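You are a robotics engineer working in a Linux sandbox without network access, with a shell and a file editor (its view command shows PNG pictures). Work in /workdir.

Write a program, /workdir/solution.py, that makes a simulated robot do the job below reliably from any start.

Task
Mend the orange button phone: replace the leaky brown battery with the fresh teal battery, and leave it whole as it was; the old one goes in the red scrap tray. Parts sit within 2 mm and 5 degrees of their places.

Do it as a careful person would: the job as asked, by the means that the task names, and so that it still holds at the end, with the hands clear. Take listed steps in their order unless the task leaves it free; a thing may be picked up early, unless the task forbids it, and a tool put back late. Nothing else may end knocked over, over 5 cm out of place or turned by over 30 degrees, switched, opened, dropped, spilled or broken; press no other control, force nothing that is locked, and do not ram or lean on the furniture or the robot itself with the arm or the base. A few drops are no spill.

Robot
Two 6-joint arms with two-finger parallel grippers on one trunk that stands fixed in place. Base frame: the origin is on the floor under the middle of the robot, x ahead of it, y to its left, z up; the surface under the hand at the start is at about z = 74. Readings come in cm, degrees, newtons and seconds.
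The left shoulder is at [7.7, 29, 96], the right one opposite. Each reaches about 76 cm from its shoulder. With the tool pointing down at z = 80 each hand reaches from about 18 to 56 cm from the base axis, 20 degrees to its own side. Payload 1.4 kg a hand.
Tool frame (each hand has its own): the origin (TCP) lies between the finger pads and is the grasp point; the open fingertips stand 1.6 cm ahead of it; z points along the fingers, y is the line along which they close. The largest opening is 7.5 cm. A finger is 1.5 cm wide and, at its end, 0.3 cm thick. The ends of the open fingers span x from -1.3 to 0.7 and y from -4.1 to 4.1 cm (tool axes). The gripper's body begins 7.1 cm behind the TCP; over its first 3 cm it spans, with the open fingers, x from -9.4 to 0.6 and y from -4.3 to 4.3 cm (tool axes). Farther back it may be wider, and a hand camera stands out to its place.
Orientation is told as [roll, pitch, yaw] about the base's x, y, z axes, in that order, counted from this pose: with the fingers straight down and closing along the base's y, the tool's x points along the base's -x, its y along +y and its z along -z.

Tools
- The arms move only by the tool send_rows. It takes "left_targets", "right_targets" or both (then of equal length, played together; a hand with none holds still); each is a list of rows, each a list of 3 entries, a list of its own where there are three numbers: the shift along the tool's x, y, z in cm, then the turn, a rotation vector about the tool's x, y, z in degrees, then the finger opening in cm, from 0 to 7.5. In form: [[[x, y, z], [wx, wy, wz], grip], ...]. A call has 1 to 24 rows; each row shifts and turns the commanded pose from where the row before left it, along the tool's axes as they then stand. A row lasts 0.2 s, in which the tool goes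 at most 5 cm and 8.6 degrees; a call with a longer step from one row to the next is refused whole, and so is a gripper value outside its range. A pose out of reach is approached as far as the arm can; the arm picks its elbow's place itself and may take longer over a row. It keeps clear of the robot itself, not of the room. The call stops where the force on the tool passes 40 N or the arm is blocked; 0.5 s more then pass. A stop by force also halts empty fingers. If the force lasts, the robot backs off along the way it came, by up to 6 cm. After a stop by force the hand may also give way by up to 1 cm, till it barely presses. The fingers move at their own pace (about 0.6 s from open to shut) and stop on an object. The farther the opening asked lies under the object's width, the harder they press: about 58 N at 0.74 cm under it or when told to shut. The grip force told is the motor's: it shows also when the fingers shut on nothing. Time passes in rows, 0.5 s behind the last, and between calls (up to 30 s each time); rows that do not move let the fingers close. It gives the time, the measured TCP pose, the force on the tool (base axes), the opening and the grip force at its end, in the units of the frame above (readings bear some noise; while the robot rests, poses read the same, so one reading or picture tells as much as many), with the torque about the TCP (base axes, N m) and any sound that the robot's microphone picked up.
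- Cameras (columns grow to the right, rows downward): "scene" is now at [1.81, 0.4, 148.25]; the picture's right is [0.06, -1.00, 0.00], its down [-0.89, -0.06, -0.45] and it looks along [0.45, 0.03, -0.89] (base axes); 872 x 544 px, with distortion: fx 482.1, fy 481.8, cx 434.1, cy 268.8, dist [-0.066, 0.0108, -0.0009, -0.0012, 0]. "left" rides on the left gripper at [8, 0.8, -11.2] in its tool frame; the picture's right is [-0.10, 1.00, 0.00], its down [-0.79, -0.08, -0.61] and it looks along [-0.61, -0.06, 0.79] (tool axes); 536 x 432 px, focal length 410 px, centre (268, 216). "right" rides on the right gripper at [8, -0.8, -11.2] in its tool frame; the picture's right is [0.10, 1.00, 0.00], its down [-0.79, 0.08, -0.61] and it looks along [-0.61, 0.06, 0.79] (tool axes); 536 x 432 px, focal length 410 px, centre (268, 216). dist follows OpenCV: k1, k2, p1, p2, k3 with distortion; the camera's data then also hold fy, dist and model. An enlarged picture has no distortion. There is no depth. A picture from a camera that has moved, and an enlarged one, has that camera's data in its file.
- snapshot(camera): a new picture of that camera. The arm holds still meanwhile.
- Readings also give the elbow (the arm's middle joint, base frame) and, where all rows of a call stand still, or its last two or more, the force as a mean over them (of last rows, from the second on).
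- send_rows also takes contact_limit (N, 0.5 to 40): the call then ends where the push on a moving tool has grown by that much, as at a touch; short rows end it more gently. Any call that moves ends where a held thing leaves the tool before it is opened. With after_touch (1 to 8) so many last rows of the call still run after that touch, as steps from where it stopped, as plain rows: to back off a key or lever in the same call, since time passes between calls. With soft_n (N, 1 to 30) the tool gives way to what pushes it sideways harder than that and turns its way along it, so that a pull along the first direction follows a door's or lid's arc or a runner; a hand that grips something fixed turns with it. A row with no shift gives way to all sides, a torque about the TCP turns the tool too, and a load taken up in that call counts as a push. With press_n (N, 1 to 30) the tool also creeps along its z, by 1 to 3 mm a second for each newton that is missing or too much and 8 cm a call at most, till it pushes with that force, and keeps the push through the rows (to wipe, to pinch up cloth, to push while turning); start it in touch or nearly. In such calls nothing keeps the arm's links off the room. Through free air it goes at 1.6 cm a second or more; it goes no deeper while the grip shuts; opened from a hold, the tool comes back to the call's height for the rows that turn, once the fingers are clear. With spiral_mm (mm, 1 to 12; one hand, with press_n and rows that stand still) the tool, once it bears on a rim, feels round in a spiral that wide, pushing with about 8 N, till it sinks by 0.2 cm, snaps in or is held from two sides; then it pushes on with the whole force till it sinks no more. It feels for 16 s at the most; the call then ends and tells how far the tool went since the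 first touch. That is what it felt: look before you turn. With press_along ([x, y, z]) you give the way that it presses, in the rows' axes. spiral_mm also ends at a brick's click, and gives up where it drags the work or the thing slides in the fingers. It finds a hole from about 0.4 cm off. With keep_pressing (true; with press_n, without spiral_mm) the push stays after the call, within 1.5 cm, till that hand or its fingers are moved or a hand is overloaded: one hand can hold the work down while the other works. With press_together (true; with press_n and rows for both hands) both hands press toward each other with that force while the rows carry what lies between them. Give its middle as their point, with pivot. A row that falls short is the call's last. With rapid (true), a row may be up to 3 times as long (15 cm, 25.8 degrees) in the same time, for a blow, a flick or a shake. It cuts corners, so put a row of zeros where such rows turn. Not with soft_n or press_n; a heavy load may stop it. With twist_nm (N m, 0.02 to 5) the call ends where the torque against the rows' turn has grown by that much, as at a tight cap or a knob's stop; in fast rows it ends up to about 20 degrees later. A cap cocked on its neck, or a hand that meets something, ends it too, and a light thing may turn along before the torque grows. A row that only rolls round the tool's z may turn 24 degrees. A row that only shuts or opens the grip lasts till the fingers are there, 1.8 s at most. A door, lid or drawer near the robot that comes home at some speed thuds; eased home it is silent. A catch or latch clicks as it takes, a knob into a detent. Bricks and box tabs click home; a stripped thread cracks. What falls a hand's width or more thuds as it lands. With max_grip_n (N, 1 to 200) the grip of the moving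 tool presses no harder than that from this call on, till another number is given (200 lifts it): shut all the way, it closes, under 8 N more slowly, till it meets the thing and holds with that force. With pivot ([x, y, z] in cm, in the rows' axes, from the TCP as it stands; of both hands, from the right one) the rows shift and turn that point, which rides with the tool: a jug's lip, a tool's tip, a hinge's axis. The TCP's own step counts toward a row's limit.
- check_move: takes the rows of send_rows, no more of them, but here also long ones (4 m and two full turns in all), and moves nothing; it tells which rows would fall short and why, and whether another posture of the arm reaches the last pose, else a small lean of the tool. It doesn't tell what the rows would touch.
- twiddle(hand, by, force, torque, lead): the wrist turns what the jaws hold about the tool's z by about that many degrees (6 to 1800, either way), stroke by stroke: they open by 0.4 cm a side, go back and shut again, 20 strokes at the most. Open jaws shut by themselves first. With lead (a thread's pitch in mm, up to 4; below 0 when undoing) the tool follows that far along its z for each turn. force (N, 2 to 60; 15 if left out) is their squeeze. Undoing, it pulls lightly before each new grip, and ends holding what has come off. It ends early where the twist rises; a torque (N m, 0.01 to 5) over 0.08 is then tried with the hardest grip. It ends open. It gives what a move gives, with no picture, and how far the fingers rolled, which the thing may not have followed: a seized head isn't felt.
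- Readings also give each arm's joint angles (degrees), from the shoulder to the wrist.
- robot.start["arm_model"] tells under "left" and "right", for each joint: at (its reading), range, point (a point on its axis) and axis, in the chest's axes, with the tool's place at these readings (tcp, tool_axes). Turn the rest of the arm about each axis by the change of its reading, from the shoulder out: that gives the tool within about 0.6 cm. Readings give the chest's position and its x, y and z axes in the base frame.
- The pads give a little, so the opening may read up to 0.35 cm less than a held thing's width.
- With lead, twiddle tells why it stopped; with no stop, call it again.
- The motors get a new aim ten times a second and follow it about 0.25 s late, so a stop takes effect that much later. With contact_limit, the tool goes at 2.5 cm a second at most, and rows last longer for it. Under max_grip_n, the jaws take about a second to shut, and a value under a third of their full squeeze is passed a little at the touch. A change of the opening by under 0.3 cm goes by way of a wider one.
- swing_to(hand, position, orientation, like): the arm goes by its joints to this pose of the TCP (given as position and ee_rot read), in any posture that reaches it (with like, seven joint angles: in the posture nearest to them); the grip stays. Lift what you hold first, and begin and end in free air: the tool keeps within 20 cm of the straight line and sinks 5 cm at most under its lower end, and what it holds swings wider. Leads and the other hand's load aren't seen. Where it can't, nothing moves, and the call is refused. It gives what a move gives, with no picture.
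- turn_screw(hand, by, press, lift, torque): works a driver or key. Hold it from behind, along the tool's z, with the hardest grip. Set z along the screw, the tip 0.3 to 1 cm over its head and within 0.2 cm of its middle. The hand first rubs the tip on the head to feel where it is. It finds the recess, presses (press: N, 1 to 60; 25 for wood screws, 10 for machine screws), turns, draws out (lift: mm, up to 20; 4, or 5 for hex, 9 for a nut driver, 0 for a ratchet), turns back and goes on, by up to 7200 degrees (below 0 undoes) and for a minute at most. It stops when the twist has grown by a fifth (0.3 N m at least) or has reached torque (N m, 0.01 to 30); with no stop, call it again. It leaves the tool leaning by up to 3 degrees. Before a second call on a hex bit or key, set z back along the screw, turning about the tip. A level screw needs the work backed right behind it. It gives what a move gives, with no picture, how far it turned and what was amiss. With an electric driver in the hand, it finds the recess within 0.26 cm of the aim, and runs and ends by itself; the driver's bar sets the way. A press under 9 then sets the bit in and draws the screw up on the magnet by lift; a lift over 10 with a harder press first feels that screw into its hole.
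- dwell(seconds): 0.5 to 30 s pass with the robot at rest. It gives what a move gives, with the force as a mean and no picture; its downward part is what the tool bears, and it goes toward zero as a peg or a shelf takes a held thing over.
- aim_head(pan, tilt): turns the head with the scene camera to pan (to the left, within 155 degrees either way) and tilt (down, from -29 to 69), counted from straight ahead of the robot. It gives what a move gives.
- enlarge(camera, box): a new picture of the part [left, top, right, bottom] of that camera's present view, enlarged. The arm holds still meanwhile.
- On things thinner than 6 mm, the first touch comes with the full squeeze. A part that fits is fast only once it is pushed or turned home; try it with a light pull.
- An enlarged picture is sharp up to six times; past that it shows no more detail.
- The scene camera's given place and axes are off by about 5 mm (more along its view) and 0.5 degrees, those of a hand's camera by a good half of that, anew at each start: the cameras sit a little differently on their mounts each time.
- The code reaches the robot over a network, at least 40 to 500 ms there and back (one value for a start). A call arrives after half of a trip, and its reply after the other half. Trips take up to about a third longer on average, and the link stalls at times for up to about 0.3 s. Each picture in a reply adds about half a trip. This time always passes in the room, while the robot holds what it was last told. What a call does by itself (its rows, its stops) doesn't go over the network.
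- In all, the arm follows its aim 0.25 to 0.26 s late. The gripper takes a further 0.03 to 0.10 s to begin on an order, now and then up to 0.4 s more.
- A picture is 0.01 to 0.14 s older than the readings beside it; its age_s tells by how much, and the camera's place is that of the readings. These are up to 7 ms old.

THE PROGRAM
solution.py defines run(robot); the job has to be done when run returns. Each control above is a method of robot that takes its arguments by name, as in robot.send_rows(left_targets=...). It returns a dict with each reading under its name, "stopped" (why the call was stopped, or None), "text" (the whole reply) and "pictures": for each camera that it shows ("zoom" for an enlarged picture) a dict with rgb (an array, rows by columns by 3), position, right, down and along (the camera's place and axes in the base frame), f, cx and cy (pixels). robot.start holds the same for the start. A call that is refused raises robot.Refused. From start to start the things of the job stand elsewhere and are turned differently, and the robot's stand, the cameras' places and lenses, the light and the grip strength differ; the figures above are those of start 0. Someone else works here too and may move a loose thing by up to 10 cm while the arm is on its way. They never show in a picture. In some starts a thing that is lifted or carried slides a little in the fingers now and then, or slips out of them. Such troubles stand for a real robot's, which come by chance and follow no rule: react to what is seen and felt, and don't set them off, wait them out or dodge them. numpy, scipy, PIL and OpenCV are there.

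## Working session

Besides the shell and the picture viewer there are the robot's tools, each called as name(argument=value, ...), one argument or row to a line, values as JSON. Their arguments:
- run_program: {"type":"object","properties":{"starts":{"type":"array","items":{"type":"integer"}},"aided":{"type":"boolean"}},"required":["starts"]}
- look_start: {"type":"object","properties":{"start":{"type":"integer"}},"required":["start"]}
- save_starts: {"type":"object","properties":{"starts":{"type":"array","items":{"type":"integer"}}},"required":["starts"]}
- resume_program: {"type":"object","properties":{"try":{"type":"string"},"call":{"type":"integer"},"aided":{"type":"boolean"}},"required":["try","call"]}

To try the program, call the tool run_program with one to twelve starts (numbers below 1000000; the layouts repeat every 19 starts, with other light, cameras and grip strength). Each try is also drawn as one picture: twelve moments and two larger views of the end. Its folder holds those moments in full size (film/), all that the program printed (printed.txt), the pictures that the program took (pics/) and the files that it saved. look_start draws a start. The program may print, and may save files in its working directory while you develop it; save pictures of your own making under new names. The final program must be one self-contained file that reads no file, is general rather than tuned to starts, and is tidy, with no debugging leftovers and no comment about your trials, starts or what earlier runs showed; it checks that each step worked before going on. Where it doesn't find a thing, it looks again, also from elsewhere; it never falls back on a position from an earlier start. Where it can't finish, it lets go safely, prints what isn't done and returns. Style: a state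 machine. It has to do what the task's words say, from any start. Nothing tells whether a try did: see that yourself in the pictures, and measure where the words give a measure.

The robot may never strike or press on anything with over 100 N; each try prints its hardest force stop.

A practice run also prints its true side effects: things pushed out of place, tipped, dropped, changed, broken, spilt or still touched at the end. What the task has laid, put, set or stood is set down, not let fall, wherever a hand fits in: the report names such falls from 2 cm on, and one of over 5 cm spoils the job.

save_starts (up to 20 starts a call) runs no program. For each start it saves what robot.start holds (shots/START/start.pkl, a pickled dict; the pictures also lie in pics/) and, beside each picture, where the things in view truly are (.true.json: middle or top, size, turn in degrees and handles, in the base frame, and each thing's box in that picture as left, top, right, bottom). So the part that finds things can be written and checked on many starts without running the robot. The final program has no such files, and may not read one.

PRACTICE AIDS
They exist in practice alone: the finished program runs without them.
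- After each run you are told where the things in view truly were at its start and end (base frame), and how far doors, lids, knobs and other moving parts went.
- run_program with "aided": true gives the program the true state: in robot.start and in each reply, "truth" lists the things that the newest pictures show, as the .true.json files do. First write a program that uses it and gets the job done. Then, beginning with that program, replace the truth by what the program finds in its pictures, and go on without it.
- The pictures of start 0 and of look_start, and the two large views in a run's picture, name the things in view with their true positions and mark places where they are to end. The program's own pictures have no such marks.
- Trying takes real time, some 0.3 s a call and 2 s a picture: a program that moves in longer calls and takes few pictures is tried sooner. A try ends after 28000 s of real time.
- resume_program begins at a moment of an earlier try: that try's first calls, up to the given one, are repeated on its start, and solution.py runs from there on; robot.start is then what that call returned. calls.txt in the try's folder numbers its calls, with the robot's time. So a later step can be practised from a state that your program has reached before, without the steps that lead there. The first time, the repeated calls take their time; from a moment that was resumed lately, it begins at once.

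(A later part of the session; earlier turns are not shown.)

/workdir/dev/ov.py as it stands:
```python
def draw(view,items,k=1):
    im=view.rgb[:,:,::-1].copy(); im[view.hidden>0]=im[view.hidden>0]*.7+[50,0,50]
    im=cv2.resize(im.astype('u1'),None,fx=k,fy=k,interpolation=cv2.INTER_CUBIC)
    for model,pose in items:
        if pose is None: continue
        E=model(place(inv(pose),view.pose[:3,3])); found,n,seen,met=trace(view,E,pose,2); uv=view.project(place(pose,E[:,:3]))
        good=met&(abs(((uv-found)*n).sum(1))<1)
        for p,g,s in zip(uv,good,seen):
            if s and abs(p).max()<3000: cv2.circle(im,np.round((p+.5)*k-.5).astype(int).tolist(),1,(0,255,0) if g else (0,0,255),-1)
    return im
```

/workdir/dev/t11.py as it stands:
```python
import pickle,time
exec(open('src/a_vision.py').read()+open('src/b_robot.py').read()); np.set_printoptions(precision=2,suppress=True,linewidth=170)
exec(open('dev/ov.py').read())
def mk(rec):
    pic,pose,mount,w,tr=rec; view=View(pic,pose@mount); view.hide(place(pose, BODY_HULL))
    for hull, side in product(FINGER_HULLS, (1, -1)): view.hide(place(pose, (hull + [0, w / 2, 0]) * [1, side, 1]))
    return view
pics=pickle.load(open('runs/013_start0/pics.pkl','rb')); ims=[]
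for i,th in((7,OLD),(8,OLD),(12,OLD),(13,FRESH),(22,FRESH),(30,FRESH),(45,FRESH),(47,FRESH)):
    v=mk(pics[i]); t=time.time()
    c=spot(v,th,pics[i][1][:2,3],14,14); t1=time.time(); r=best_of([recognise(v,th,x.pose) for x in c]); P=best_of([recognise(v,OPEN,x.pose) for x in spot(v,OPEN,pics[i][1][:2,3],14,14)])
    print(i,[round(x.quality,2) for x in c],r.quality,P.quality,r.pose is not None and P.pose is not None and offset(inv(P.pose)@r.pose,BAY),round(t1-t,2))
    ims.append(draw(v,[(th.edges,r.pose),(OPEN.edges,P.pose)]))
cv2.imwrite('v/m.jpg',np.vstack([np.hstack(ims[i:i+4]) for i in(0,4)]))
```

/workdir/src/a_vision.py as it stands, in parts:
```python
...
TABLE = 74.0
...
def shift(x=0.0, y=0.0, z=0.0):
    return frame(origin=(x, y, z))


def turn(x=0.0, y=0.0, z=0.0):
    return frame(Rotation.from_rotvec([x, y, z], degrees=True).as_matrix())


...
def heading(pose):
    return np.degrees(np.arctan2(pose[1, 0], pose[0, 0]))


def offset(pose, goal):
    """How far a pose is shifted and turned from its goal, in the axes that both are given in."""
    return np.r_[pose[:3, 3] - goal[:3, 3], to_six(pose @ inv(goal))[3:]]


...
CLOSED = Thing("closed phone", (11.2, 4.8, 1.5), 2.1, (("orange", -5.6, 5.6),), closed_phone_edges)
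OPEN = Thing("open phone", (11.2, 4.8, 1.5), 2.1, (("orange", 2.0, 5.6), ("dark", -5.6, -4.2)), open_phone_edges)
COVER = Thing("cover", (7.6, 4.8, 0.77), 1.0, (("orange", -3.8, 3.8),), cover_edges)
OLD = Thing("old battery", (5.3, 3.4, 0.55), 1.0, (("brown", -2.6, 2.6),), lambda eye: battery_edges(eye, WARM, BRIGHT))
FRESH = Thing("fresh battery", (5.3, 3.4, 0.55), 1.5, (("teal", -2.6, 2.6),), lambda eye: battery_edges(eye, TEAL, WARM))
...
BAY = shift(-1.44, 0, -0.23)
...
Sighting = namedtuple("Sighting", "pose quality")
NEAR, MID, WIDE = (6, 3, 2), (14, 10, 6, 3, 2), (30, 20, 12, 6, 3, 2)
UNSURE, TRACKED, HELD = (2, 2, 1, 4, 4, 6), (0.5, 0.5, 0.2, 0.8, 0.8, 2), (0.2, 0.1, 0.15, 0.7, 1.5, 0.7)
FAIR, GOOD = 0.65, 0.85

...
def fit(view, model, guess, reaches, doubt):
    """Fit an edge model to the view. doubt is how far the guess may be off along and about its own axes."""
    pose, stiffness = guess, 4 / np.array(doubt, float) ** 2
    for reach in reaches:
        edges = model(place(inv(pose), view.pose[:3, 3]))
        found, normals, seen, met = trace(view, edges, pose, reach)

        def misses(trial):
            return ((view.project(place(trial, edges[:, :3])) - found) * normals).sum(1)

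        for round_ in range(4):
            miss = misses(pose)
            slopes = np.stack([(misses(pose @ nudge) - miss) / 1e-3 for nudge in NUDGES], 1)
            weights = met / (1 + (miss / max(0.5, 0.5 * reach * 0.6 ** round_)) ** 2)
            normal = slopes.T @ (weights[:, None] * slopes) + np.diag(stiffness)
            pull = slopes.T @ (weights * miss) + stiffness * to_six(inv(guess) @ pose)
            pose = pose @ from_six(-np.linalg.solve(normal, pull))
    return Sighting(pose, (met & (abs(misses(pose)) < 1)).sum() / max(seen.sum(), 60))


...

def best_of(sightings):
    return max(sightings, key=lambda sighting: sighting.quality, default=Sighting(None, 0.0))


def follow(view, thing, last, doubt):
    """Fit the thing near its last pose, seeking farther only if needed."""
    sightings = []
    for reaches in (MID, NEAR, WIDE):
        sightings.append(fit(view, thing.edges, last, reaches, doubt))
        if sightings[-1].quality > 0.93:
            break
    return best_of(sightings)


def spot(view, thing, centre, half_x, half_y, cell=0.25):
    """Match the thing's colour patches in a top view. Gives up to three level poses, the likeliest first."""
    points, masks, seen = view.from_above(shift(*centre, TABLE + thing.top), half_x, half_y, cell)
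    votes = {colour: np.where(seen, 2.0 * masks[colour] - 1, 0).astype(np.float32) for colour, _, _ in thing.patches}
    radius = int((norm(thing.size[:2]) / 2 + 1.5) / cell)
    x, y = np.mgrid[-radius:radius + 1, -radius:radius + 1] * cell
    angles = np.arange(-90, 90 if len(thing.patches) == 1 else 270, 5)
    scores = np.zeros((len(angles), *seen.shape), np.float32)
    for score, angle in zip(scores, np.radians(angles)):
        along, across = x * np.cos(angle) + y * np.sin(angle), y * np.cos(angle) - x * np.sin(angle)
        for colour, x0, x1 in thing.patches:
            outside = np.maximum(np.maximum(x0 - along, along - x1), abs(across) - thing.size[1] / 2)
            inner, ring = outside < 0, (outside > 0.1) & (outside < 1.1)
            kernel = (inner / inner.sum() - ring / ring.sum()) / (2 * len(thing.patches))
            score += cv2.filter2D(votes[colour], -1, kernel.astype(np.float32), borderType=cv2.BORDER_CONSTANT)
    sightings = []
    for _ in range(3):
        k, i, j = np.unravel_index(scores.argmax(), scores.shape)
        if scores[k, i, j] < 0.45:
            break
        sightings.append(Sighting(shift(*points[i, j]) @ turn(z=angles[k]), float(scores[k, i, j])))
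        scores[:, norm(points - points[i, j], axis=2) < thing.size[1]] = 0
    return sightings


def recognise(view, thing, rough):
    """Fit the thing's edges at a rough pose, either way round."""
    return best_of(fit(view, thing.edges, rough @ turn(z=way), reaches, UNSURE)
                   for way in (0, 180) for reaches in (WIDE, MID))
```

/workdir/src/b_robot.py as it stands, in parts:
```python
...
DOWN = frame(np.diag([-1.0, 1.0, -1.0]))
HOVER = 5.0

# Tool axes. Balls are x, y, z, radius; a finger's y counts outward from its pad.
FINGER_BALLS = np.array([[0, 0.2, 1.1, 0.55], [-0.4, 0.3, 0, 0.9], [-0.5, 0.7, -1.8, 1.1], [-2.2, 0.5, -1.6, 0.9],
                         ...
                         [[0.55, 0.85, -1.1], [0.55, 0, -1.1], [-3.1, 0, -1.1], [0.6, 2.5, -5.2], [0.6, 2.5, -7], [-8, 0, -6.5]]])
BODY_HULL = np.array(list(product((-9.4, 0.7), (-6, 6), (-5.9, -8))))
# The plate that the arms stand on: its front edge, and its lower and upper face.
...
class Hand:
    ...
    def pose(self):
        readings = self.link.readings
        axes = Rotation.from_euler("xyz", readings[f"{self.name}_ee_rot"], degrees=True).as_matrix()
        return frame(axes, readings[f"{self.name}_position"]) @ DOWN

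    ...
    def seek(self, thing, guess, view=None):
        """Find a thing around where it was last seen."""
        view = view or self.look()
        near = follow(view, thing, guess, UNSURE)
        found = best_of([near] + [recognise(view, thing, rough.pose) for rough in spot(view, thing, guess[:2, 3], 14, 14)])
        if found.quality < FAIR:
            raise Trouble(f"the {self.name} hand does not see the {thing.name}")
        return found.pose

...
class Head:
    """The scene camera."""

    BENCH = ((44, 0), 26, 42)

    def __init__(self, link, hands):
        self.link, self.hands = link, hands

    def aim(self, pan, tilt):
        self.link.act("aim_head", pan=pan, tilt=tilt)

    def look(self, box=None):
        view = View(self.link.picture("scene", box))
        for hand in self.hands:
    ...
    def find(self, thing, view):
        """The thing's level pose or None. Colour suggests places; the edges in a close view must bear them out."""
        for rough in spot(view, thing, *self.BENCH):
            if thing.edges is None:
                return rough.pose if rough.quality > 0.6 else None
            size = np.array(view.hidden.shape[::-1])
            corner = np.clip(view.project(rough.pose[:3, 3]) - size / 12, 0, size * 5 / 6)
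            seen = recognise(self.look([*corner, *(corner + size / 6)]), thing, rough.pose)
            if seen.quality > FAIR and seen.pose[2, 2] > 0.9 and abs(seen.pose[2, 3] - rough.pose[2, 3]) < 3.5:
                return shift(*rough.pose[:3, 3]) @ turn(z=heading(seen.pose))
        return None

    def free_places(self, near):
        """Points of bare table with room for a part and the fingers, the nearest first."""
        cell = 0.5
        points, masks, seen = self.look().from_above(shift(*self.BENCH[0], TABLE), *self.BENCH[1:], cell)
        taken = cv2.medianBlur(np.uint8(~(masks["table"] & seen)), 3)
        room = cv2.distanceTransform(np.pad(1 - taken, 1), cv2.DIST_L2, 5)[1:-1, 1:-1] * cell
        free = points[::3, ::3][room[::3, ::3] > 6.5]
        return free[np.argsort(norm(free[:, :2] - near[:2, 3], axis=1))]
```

View /workdir/v/m.jpg

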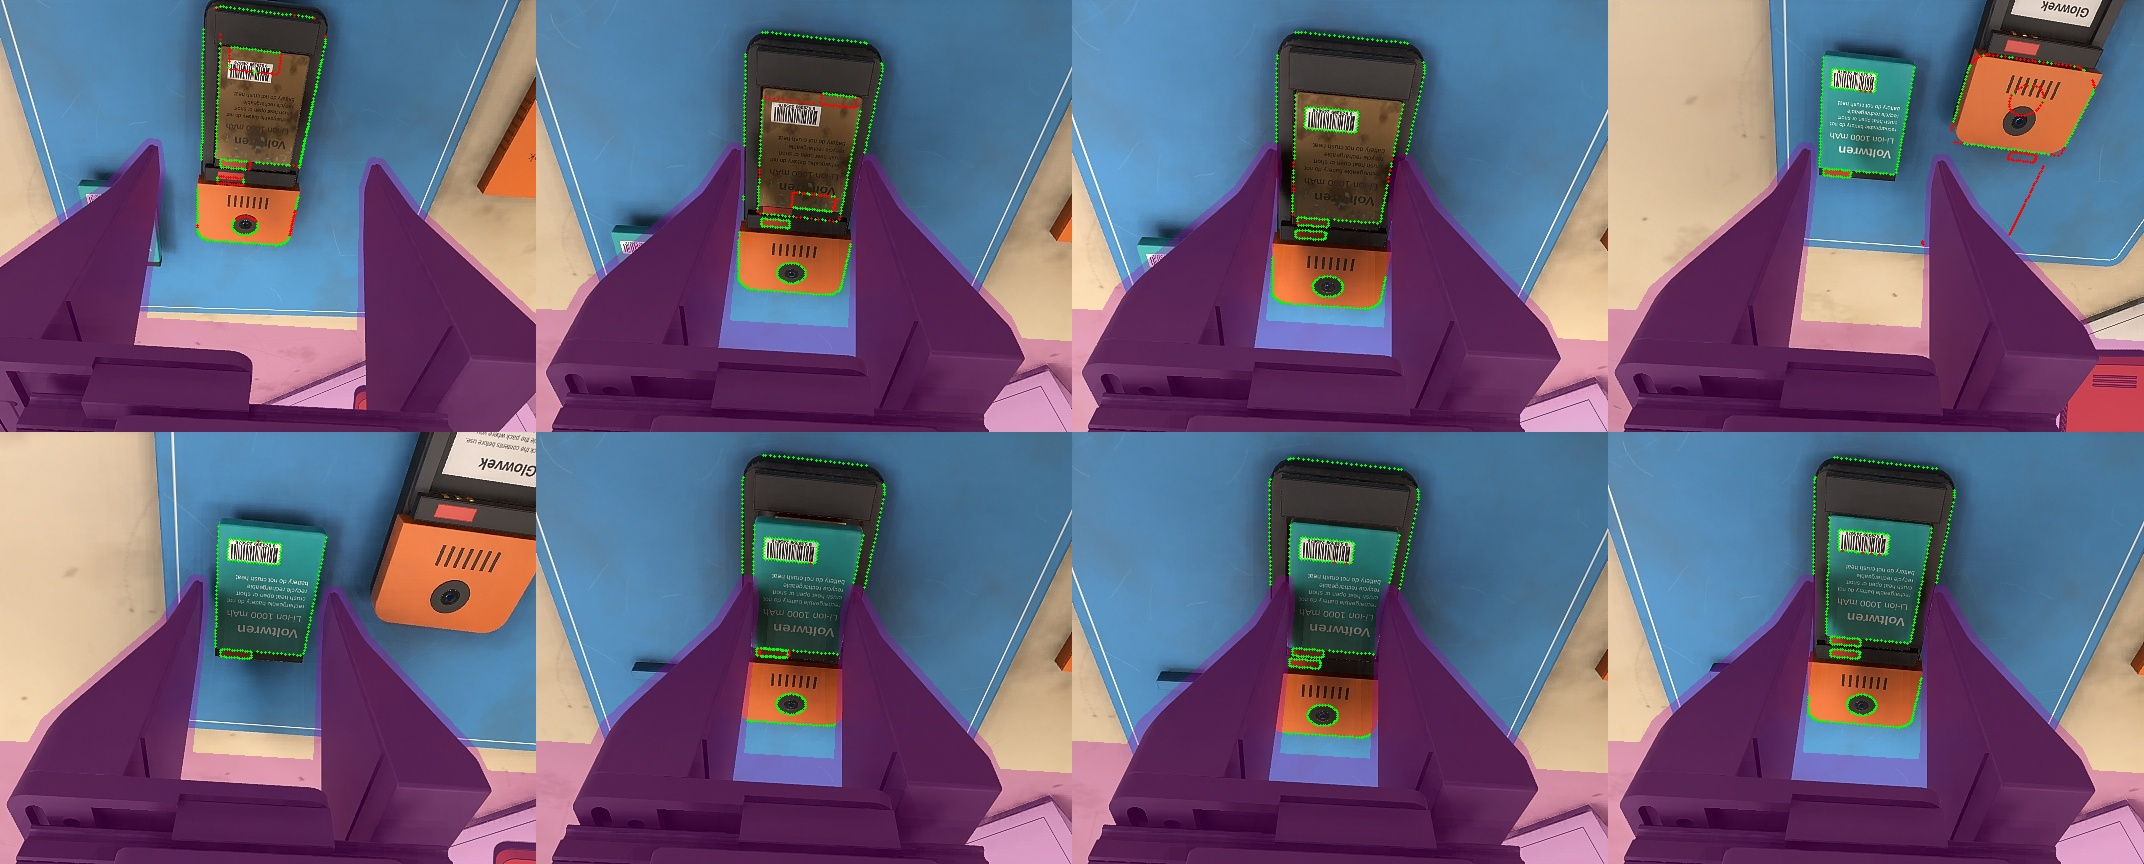

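```bash
cd /workdir; python3 - <<'EOF'
s=open('src/a_vision.py').read()
s=s.replace('''    pose, stiffness = guess, 4 / np.array(doubt, float) ** 2
    for reach in reaches:
''','''    pose = guess
    for reach in reaches:
        stiffness = (reach / np.array(doubt, float)) ** 2
''')
old=s[s.index("def best_of"):s.index("def spot(")]
new='''def best_of(sightings):
    """The best sighting; a convincing one ends the search."""
    best = Sighting(None, 0.0)
    for sighting in sightings:
        best = max(best, sighting, key=lambda each: each.quality)
        if best.quality > SURE:
            break
    return best


def follow(view, thing, last, doubt):
    """Fit the thing near its last pose, seeking farther only if needed."""
    return best_of(fit(view, thing.edges, last, reaches, doubt) for reaches in (MID, NEAR, WIDE))


'''
s=s.replace(old,new)
old=s[s.index("def recognise"):]
new='''def recognise(view, thing, rough):
    """Fit the thing's edges around a rough pose, either way round."""
    tries = list(product((0, -0.4, 0.4, -0.8, 0.8), (MID, WIDE)))
    ways = [best_of(fit(view, thing.edges, rough @ turn(z=way) @ shift(x), reaches, UNSURE) for x, reaches in tries)
            for way in (0, 180)]
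    return max(ways, key=lambda each: each.quality)
'''
s=s.replace(old,new).replace("FAIR, GOOD = 0.65, 0.85","FAIR, GOOD, SURE = 0.7, 0.8, 0.93")
s=s.replace("def spot(view, thing, centre, half_x, half_y, cell=0.25):","def spot(view, thing, centre, half_x, half_y, cell=0.25):").replace("shift(*centre, TABLE + thing.top)","shift(*centre)")
open('src/a_vision.py','w').write(s)
s=open('src/b_robot.py').read()
s=s.replace("product((-9.4, 0.7), (-6, 6), (-5.9, -8))","product((-9.4, 0.5), (-6, 6), (-6.15, -8))")
s=s.replace("guess[:2, 3], 14, 14)","guess[:3, 3], 14, 14)")
s=s.replace("    BENCH = ((44, 0), 26, 42)\n\n","").replace("spot(view, thing, *self.BENCH)","spot(view, thing, (BENCH_MIDDLE, 0, TABLE + thing.top), *BENCH_HALF)").replace("shift(*self.BENCH[0], TABLE), *self.BENCH[1:], cell","shift(BENCH_MIDDLE, 0, TABLE), *BENCH_HALF, cell")
s=s.replace("HOVER = 5.0\n","HOVER = 5.0\nBENCH_MIDDLE, BENCH_HALF = 44, (26, 42)\n")
open('src/b_robot.py','w').write(s)
EOF
cat > dev/t12.py <<'EOF'
exec(open('dev/t11.py').read().split('pics=pickle')[0])
pics=pickle.load(open('runs/013_start0/pics.pkl','rb')); rng=np.random.default_rng(0)
P0=shift(37.3,-5.98,75.94)@turn(-.64,2.34,-35.03); B0=shift(38.39,-13.88,75.59)@turn(-.24,1.73,-32.8)
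pc=pickle.load(open('runs/015_start0/pics.pkl','rb'))
for rec,th,g in((pics[7],OLD,P0@BAY),(pics[8],OLD,P0@BAY),(pics[7],OPEN,P0),(pics[12],OPEN,P0),(pics[13],FRESH,B0),(pics[47],FRESH,P0@BAY),(pics[1],CLOSED,shift(37.5,-6.5,76.85)@turn(-1.2,-1.6,-32.5)),(pc[3],COVER,shift(44.06,6.93,74.86)@turn(.5,-1.3,-33))):
    v=mk(rec); ref=best_of(fit(v,th.edges,g@shift(x),MID,UNSURE) for x in(0,.2,-.2)); ok=[];wrong=[];t=time.time()
    for k in range(10):
        gs=shift(*(ref.pose[:3,3]+rng.normal(size=3)*[1,1,.5]))@turn(z=heading(ref.pose)+rng.normal()*3)
        r=best_of(recognise(v,th,x.pose) for x in spot(v,th,gs[:3,3],14,14))
        good=r.pose is not None and abs(offset(r.pose,ref.pose)[:3]).max()<.1 and abs(offset(r.pose,ref.pose)[3:]).max()<2
        ok.append(good); wrong+=[] if good else [round(r.quality,2)]
    print(th.name,round(ref.quality,2),np.mean(ok),wrong,round((time.time()-t)/10,2))
EOF
python3 dev/t12.py
```

```text
old battery 0.99 0.8 [np.float64(0.78), np.float64(0.78)] 0.8
old battery 0.97 0.8 [np.float64(0.42), np.float64(0.76)] 0.82
open phone 0.98 1.0 [] 1.71
open phone 1.0 1.0 [] 2.02
fresh battery 0.98 1.0 [] 0.94
fresh battery 0.99 1.0 [] 1.15
closed phone 0.99 1.0 [] 1.3
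cover 0.97 1.0 [] 1.03
```

```bash
cd /workdir; ls; ls src dev runs; cat src/a_vision.py
```

```text
dev
pics
runs
shots
solution.py
src
start0
v
dev:
bundle.py
e1.py
e12.py
e13.py
e14.py
e15.py
e2.py
e3.py
e4.py
e5.py
e6.py
e7.py
e8.py
e9.py
fing1.py
fing2.py
kin0.py
last.sh
lib0.py
lib1.py
lib2.py
mont.py
ov.py
p1.py
p2.py
t1.py
t10.py
t11.py
t12.py
t2.py
t3.py
t4.py
t5.py
t6.py
t7.py
t8.py
t9.py
vis0.py

runs:
002_start5
003_start0
004_start0
005_start0
006_start0
007_start0
008_start0
009_start0
010_start0
011_start0
011_start3
011_start5
012_start0
013_start0
014_start0
015_start0

src:
a_vision.py
b_robot.py
"""Mend the orange phone: cover off, old battery into the scrap tray, fresh battery in, cover on.

Units are cm, degrees and N; poses are 4 x 4 matrices. A thing's frame lies in the middle of its top face, with x
toward the phone's head and z up. The head camera finds things roughly. Each hand then measures them with its own
camera and moves relative to what it sees, so the errors of the arm's readings cancel.
"""
from collections import Counter, namedtuple
from itertools import permutations, product

import cv2
import numpy as np
from numpy.linalg import inv, norm
from scipy.ndimage import gaussian_filter1d
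from scipy.spatial.transform import Rotation

TABLE = 74.0


class Trouble(Exception):
    """A step did not work out."""


# ---------------------------------------------------------------- poses

def frame(axes=np.eye(3), origin=(0, 0, 0)):
    pose = np.eye(4)
    pose[:3, :3], pose[:3, 3] = axes, origin
    return pose


def shift(x=0.0, y=0.0, z=0.0):
    return frame(origin=(x, y, z))


def turn(x=0.0, y=0.0, z=0.0):
    return frame(Rotation.from_rotvec([x, y, z], degrees=True).as_matrix())


def to_six(pose):
    """The pose as a shift and a rotation vector."""
    return np.r_[pose[:3, 3], Rotation.from_matrix(pose[:3, :3]).as_rotvec(degrees=True)]


def from_six(six):
    return shift(*six[:3]) @ turn(*six[3:])


def place(pose, points):
    return np.asarray(points) @ pose[:3, :3].T + pose[:3, 3]


def heading(pose):
    return np.degrees(np.arctan2(pose[1, 0], pose[0, 0]))


def offset(pose, goal):
    """How far a pose is shifted and turned from its goal, in the axes that both are given in."""
    return np.r_[pose[:3, 3] - goal[:3, 3], to_six(pose @ inv(goal))[3:]]


def apart(one, other):
    """The level distance between two poses."""
    return norm(one[:2, 3] - other[:2, 3])


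# ---------------------------------------------------------------- pictures

class View:
    """A picture with its camera's pose and a mask of what the robot itself hides."""

    def __init__(self, picture, pose=None):
        axes = np.array([picture["right"], picture["down"], picture["along"]]).T
        self.pose = frame(Rotation.from_matrix(axes).as_matrix(), picture["position"]) if pose is None else pose
        self.rgb = picture["rgb"].astype(np.float32)
        self.focal = picture["f"]
        self.centre = np.array([picture["cx"], picture["cy"]]) - 0.5
        self.radial = picture["dist"][:2] if "dist" in picture else (0, 0)
        self.hidden = np.zeros(self.rgb.shape[:2], np.uint8)

    def project(self, points):
        local = place(inv(self.pose), points)
        ray = local[..., :2] / np.maximum(local[..., 2:], 0.5)
        r2 = np.minimum((ray ** 2).sum(-1, keepdims=True), 2)
        return self.centre + self.focal * ray * (1 + self.radial[0] * r2 + self.radial[1] * r2 ** 2)

    def sample(self, pixels):
        return cv2.remap(self.rgb, pixels.astype(np.float32), None, cv2.INTER_LINEAR, borderMode=cv2.BORDER_REPLICATE)

    def shows(self, pixels):
        height, width = self.hidden.shape
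        column, row = np.moveaxis(np.round(pixels).astype(int), -1, 0)
        inside = (column >= 4) & (row >= 4) & (column < width - 4) & (row < height - 4)
        return inside & (self.hidden[row.clip(0, height - 1), column.clip(0, width - 1)] == 0)

    def hide(self, points):
        """Mask the convex hull of these points."""
        hull = cv2.convexHull(np.round(self.project(points)).astype(np.int32))
        cv2.fillConvexPoly(self.hidden, hull, 1)
        cv2.polylines(self.hidden, [hull], True, 1, 5)

    def hide_balls(self, balls):
        """Mask balls given as rows of x, y, z and radius."""
        depths = place(inv(self.pose), balls[:, :3])[:, 2]
        for pixel, depth, radius in zip(self.project(balls[:, :3]), depths, balls[:, 3]):
            if depth > radius:
                cv2.circle(self.hidden, np.round(pixel).astype(int).tolist(), int(self.focal * radius / depth), 1, -1)

    def from_above(self, plane, half_x, half_y, cell):
        """A grid on this plane: its points, the colour masks there and where it is in sight."""
        x, y = np.meshgrid(np.arange(-half_x, half_x, cell), np.arange(-half_y, half_y, cell), indexing="ij")
        points = place(plane, np.stack([x, y, 0 * x], -1))
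        pixels = self.project(points)
        return points, colours(self.sample(pixels)), self.shows(pixels)

    def share(self, colour, plane, half_x, half_y):
        """The share of this colour in the visible part of a rectangle."""
        _, masks, seen = self.from_above(plane, half_x, half_y, 0.1)
        return masks[colour][seen].sum() / max(seen.sum(), 30)


def colours(rgb):
    level = np.log(rgb + 12)
    warm, yellow, bright = level[..., 0] - level[..., 1], level[..., 1] - level[..., 2], rgb.max(-1)
    orange = (warm > 0.3 + 0.25 * yellow) & (yellow > 0.3)
    return {
        "orange": orange,
        "red": (warm > 0.5) & (yellow < 0.28),
        "teal": (warm < -0.22) & (yellow > -0.1),
        "brown": ~orange & (warm > 0.15) & (yellow > 0.32) & (bright < 160),
        "dark": (abs(warm) < 0.3) & (abs(yellow) < 0.2) & (bright < 90),
        "table": (abs(warm - 0.11) < 0.2) & (abs(yellow - 0.2) < 0.2) & (bright > 60),
    }


# ---------------------------------------------------------------- edge models

# What sets the left side of an edge off from its right side. LINE is a thin dark line.
WARM, DARK, BRIGHT, TEAL, LINE = range(5)


def contrast(rgb, kind):
    red, green, blue = np.moveaxis(np.log(rgb + 12), -1, 0)
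    if kind == WARM:
        return red - blue
    if kind == TEAL:
        return 2 * (green - blue) + 0.7 * (green - red)
    return (2 if kind == BRIGHT else -2) * np.log(rgb.sum(-1) + 36)


def line(start, end, kind, step=0.15, trim=0.1):
    """Edge samples, one a row: point, direction, kind."""
    start, length = np.array(start, float), norm(np.subtract(end, start))
    along = (end - start) / length
    spots = np.linspace(trim, length - trim, max(2, int(length / step)))[:, None]
    return np.c_[start + spots * along, np.tile([*along, kind], (len(spots), 1))]


def arc(x, y, z, radius, first, last, kind, step=0.12):
    count = int(np.radians(last - first) * radius / step)
    angle = np.radians(first + (last - first) * (np.arange(count) + 0.5) / count)
    cos, sin, one = np.cos(angle), np.sin(angle), np.ones(count)
    return np.c_[x + radius * cos, y + radius * sin, z * one, -sin, cos, 0 * one, kind * one]


def label(x0, x1, y0, y1, z, kind):
    corners = [(x0, y0, z), (x1, y0, z), (x1, y1, z), (x0, y1, z)]
    return np.vstack([line(corners[i - 1], corners[i], kind, 0.1, 0.06) for i in range(4)])


def outline(x0, x1, half, r0, r1, kind, z=0.0):
    """A rectangle whose corners at x0 and x1 are rounded by r0 and r1."""
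    edges = [line((x0 + r0, -half, z), (x1 - r1, -half, z), kind), line((x1, r1 - half, z), (x1, half - r1, z), kind),
             line((x1 - r1, half, z), (x0 + r0, half, z), kind), line((x0, half - r0, z), (x0, r0 - half, z), kind)]
    corners = ((x1 - r1, r1 - half, r1, -90), (x1 - r1, half - r1, r1, 0),
               (x0 + r0, half - r0, r0, 90), (x0 + r0, r0 - half, r0, 180))
    return np.vstack(edges + [arc(x, y, z, r, first, first + 90, kind, 0.08) for x, y, r, first in corners if r])


def facing(edges, eye):
    """How squarely the wall under each edge faces the eye."""
    sight = eye - edges[:, :3]
    return (edges[:, 4] * sight[:, 0] - edges[:, 3] * sight[:, 1]) / norm(sight, axis=1)


def silhouette(edges, eye, depth):
    """The outline of a slab with this top: walls that face the eye show their lower edge."""
    edges = edges.copy()
    edges[facing(edges, eye) > 0, 2] -= depth
    return edges


LENS = arc(4.32, 0, 0, 0.65, 0, 360, DARK)
SEAM = line((2.0, -2.3, 0), (2.0, 2.3, 0), LINE)


def closed_phone_edges(eye):
    return np.vstack([silhouette(outline(-5.6, 5.6, 2.4, 0.7, 0.7, WARM), eye, 0.77), SEAM, LENS])


def open_phone_edges(eye):
    head = outline(2.03, 5.6, 2.4, 0, 0.7, WARM)
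    head = head[(head[:, 4] > -0.999) | (facing(head, eye) < 0)]
    upper, lower = (outline(-5.58, 5.6, 2.3, 0.7, 0.7, DARK, z) for z in (-0.72, -1.42))
    body = np.vstack([upper[facing(upper, eye) < -0.03], lower[facing(lower, eye) > 0.2]])
    return np.vstack([silhouette(head, eye, 0.77), LENS, label(1.4, 1.8, -1.5, -0.3, -0.17, WARM), body[body[:, 0] < 1]])


def cover_edges(eye):
    return silhouette(outline(-3.8, 3.8, 2.4, 0.7, 0, WARM), eye, 0.77)


def battery_edges(eye, wrapper, barcode):
    """Walls that face the eye are left out: their lower edge is lost in shadow or in the bay."""
    edges = outline(-2.65, 2.27, 1.7, 0, 0, wrapper)
    edges = edges[np.where(edges[:, 4] > 0.999, edges[:, 1] > -0.2, facing(edges, eye) < 0.03)]
    return np.vstack([edges, label(2.28, 2.65, -1.51, -0.3, 0, WARM), label(-2.185, -1.444, -1.377, 0.33, 0, barcode)])


def finger_edges(opening):
    corners = np.array([[0.5, 0, 1.5], [0.5, 0.281, 1.61], [0.53, 0.748, -1.18], [0.57, 2.337, -5.1],
                        [-0.77, -0.024, 1.4], [-3.865, 0.128, -2.1]]) + [0, opening / 2, 0]
    stretches = ((1, 0, 0.05, 0.08), (2, 1, 0.13, 0.25), (3, 2, 0.2, 0.3), (4, 5, 0.3, 0.3))
    mirrored = corners * [1, -1, 1]
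    return np.vstack([line(corners[a], corners[b], DARK, step, trim) for a, b, step, trim in stretches]
                     + [line(mirrored[b], mirrored[a], DARK, step, trim) for a, b, step, trim in stretches])


# top: usual height over the table; patches: stretches of the top face as (colour, from x, to x).
Thing = namedtuple("Thing", "name size top patches edges")
CLOSED = Thing("closed phone", (11.2, 4.8, 1.5), 2.1, (("orange", -5.6, 5.6),), closed_phone_edges)
OPEN = Thing("open phone", (11.2, 4.8, 1.5), 2.1, (("orange", 2.0, 5.6), ("dark", -5.6, -4.2)), open_phone_edges)
COVER = Thing("cover", (7.6, 4.8, 0.77), 1.0, (("orange", -3.8, 3.8),), cover_edges)
OLD = Thing("old battery", (5.3, 3.4, 0.55), 1.0, (("brown", -2.6, 2.6),), lambda eye: battery_edges(eye, WARM, BRIGHT))
FRESH = Thing("fresh battery", (5.3, 3.4, 0.55), 1.5, (("teal", -2.6, 2.6),), lambda eye: battery_edges(eye, TEAL, WARM))
TRAY = Thing("scrap tray", (15.0, 12.0, 3.0), 1.5, (("red", -7.5, 7.5),), None)

# Where the parts belong, in the phone's frame.
BAY = shift(-1.44, 0, -0.23)
BACK = shift(-1.8, 0, 0)


def corners_of(thing, pose):
    length, width, height = thing.size
    return place(pose, list(product((-length / 2, length / 2), (-width / 2, width / 2), (0, -height))))


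# ---------------------------------------------------------------- finding things

Sighting = namedtuple("Sighting", "pose quality")
NEAR, MID, WIDE = (6, 3, 2), (14, 10, 6, 3, 2), (30, 20, 12, 6, 3, 2)
UNSURE, TRACKED, HELD = (2, 2, 1, 4, 4, 6), (0.5, 0.5, 0.2, 0.8, 0.8, 2), (0.2, 0.1, 0.15, 0.7, 1.5, 0.7)
FAIR, GOOD, SURE = 0.7, 0.8, 0.93


def trace(view, edges, pose, reach):
    """Seek each edge sample across its edge, within reach pixels.

    Gives the pixels found, the normals, which samples are in sight and which of them have met an edge.
    """
    pixels = view.project(place(pose, edges[:, :3]))
    along = view.project(place(pose, edges[:, :3] + 0.01 * edges[:, 3:6])) - pixels
    along /= norm(along, axis=1, keepdims=True) + 1e-12
    normals = np.c_[-along[:, 1], along[:, 0]]
    offsets = np.arange(-reach - 3, reach + 3.01, 0.5)
    grid = pixels[:, None] + offsets[None, :, None] * normals[:, None]
    profile = sum(view.sample(grid + side * along[:, None]) for side in (-1.5, 0, 1.5)) / 3
    value = np.zeros(profile.shape[:2])
    for kind in np.unique(edges[:, 6]):
        value[edges[:, 6] == kind] = contrast(profile[edges[:, 6] == kind], kind)
    is_line = edges[:, 6] == LINE
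    ridge, step = value[:, 6:-6] - np.maximum(value[:, 1:-11], value[:, 11:-1]), value[:, 3:-9] - value[:, 9:-3]
    response = gaussian_filter1d(np.where(is_line[:, None], ridge, step), 1, axis=1) * view.shows(grid[:, 6:-6])
    best = np.argmax(response * (1 - 0.4 * (offsets[6:-6] / reach) ** 2), 1)
    index = np.arange(len(edges))

    window = profile[index[:, None], best[:, None] + np.arange(13)]
    ramp = np.einsum("nkc,nc->nk", window, window[:, :2].mean(1) - window[:, -2:].mean(1))
    slope = np.clip(ramp[:, :-1] - ramp[:, 1:], 0, None) ** 2 + 1e-9
    light = window.sum(2)
    dip = np.clip(np.minimum(light[:, :2].mean(1), light[:, -2:].mean(1))[:, None] - light, 0, None) ** 2 + 1e-9
    fine = np.where(is_line, dip @ (np.arange(13) - 6) / dip.sum(1), slope @ (np.arange(12) - 5.5) / slope.sum(1))
    seen = view.shows(pixels)
    found = pixels + (offsets[6 + best] + 0.5 * fine)[:, None] * normals
    return found, normals, seen, seen & (response[index, best] > 0.15)


def fit(view, model, guess, reaches, doubt):
    """Fit an edge model to the view. doubt is how far the guess may be off along and about its own axes."""
    pose = guess
    for reach in reaches:
        stiffness = (reach / np.array(doubt, float)) ** 2
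        edges = model(place(inv(pose), view.pose[:3, 3]))
        found, normals, seen, met = trace(view, edges, pose, reach)

        def misses(trial):
            return ((view.project(place(trial, edges[:, :3])) - found) * normals).sum(1)

        for round_ in range(4):
            miss = misses(pose)
            slopes = np.stack([(misses(pose @ nudge) - miss) / 1e-3 for nudge in NUDGES], 1)
            weights = met / (1 + (miss / max(0.5, 0.5 * reach * 0.6 ** round_)) ** 2)
            normal = slopes.T @ (weights[:, None] * slopes) + np.diag(stiffness)
            pull = slopes.T @ (weights * miss) + stiffness * to_six(inv(guess) @ pose)
            pose = pose @ from_six(-np.linalg.solve(normal, pull))
    return Sighting(pose, (met & (abs(misses(pose)) < 1)).sum() / max(seen.sum(), 60))


NUDGES = [from_six(1e-3 * axis) for axis in np.eye(6)]


def best_of(sightings):
    """The best sighting; a convincing one ends the search."""
    best = Sighting(None, 0.0)
    for sighting in sightings:
        best = max(best, sighting, key=lambda each: each.quality)
        if best.quality > SURE:
            break
    return best


def follow(view, thing, last, doubt):
    """Fit the thing near its last pose, seeking farther only if needed."""
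    return best_of(fit(view, thing.edges, last, reaches, doubt) for reaches in (MID, NEAR, WIDE))


def spot(view, thing, centre, half_x, half_y, cell=0.25):
    """Match the thing's colour patches in a top view. Gives up to three level poses, the likeliest first."""
    points, masks, seen = view.from_above(shift(*centre), half_x, half_y, cell)
    votes = {colour: np.where(seen, 2.0 * masks[colour] - 1, 0).astype(np.float32) for colour, _, _ in thing.patches}
    radius = int((norm(thing.size[:2]) / 2 + 1.5) / cell)
    x, y = np.mgrid[-radius:radius + 1, -radius:radius + 1] * cell
    angles = np.arange(-90, 90 if len(thing.patches) == 1 else 270, 5)
    scores = np.zeros((len(angles), *seen.shape), np.float32)
    for score, angle in zip(scores, np.radians(angles)):
        along, across = x * np.cos(angle) + y * np.sin(angle), y * np.cos(angle) - x * np.sin(angle)
        for colour, x0, x1 in thing.patches:
            outside = np.maximum(np.maximum(x0 - along, along - x1), abs(across) - thing.size[1] / 2)
            inner, ring = outside < 0, (outside > 0.1) & (outside < 1.1)
            kernel = (inner / inner.sum() - ring / ring.sum()) / (2 * len(thing.patches))
            score += cv2.filter2D(votes[colour], -1, kernel.astype(np.float32), borderType=cv2.BORDER_CONSTANT)
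    sightings = []
    for _ in range(3):
        k, i, j = np.unravel_index(scores.argmax(), scores.shape)
        if scores[k, i, j] < 0.45:
            break
        sightings.append(Sighting(shift(*points[i, j]) @ turn(z=angles[k]), float(scores[k, i, j])))
        scores[:, norm(points - points[i, j], axis=2) < thing.size[1]] = 0
    return sightings


def recognise(view, thing, rough):
    """Fit the thing's edges around a rough pose, either way round."""
    tries = list(product((0, -0.4, 0.4, -0.8, 0.8), (MID, WIDE)))
    ways = [best_of(fit(view, thing.edges, rough @ turn(z=way) @ shift(x), reaches, UNSURE) for x, reaches in tries)
            for way in (0, 180)]
    return max(ways, key=lambda each: each.quality)
```

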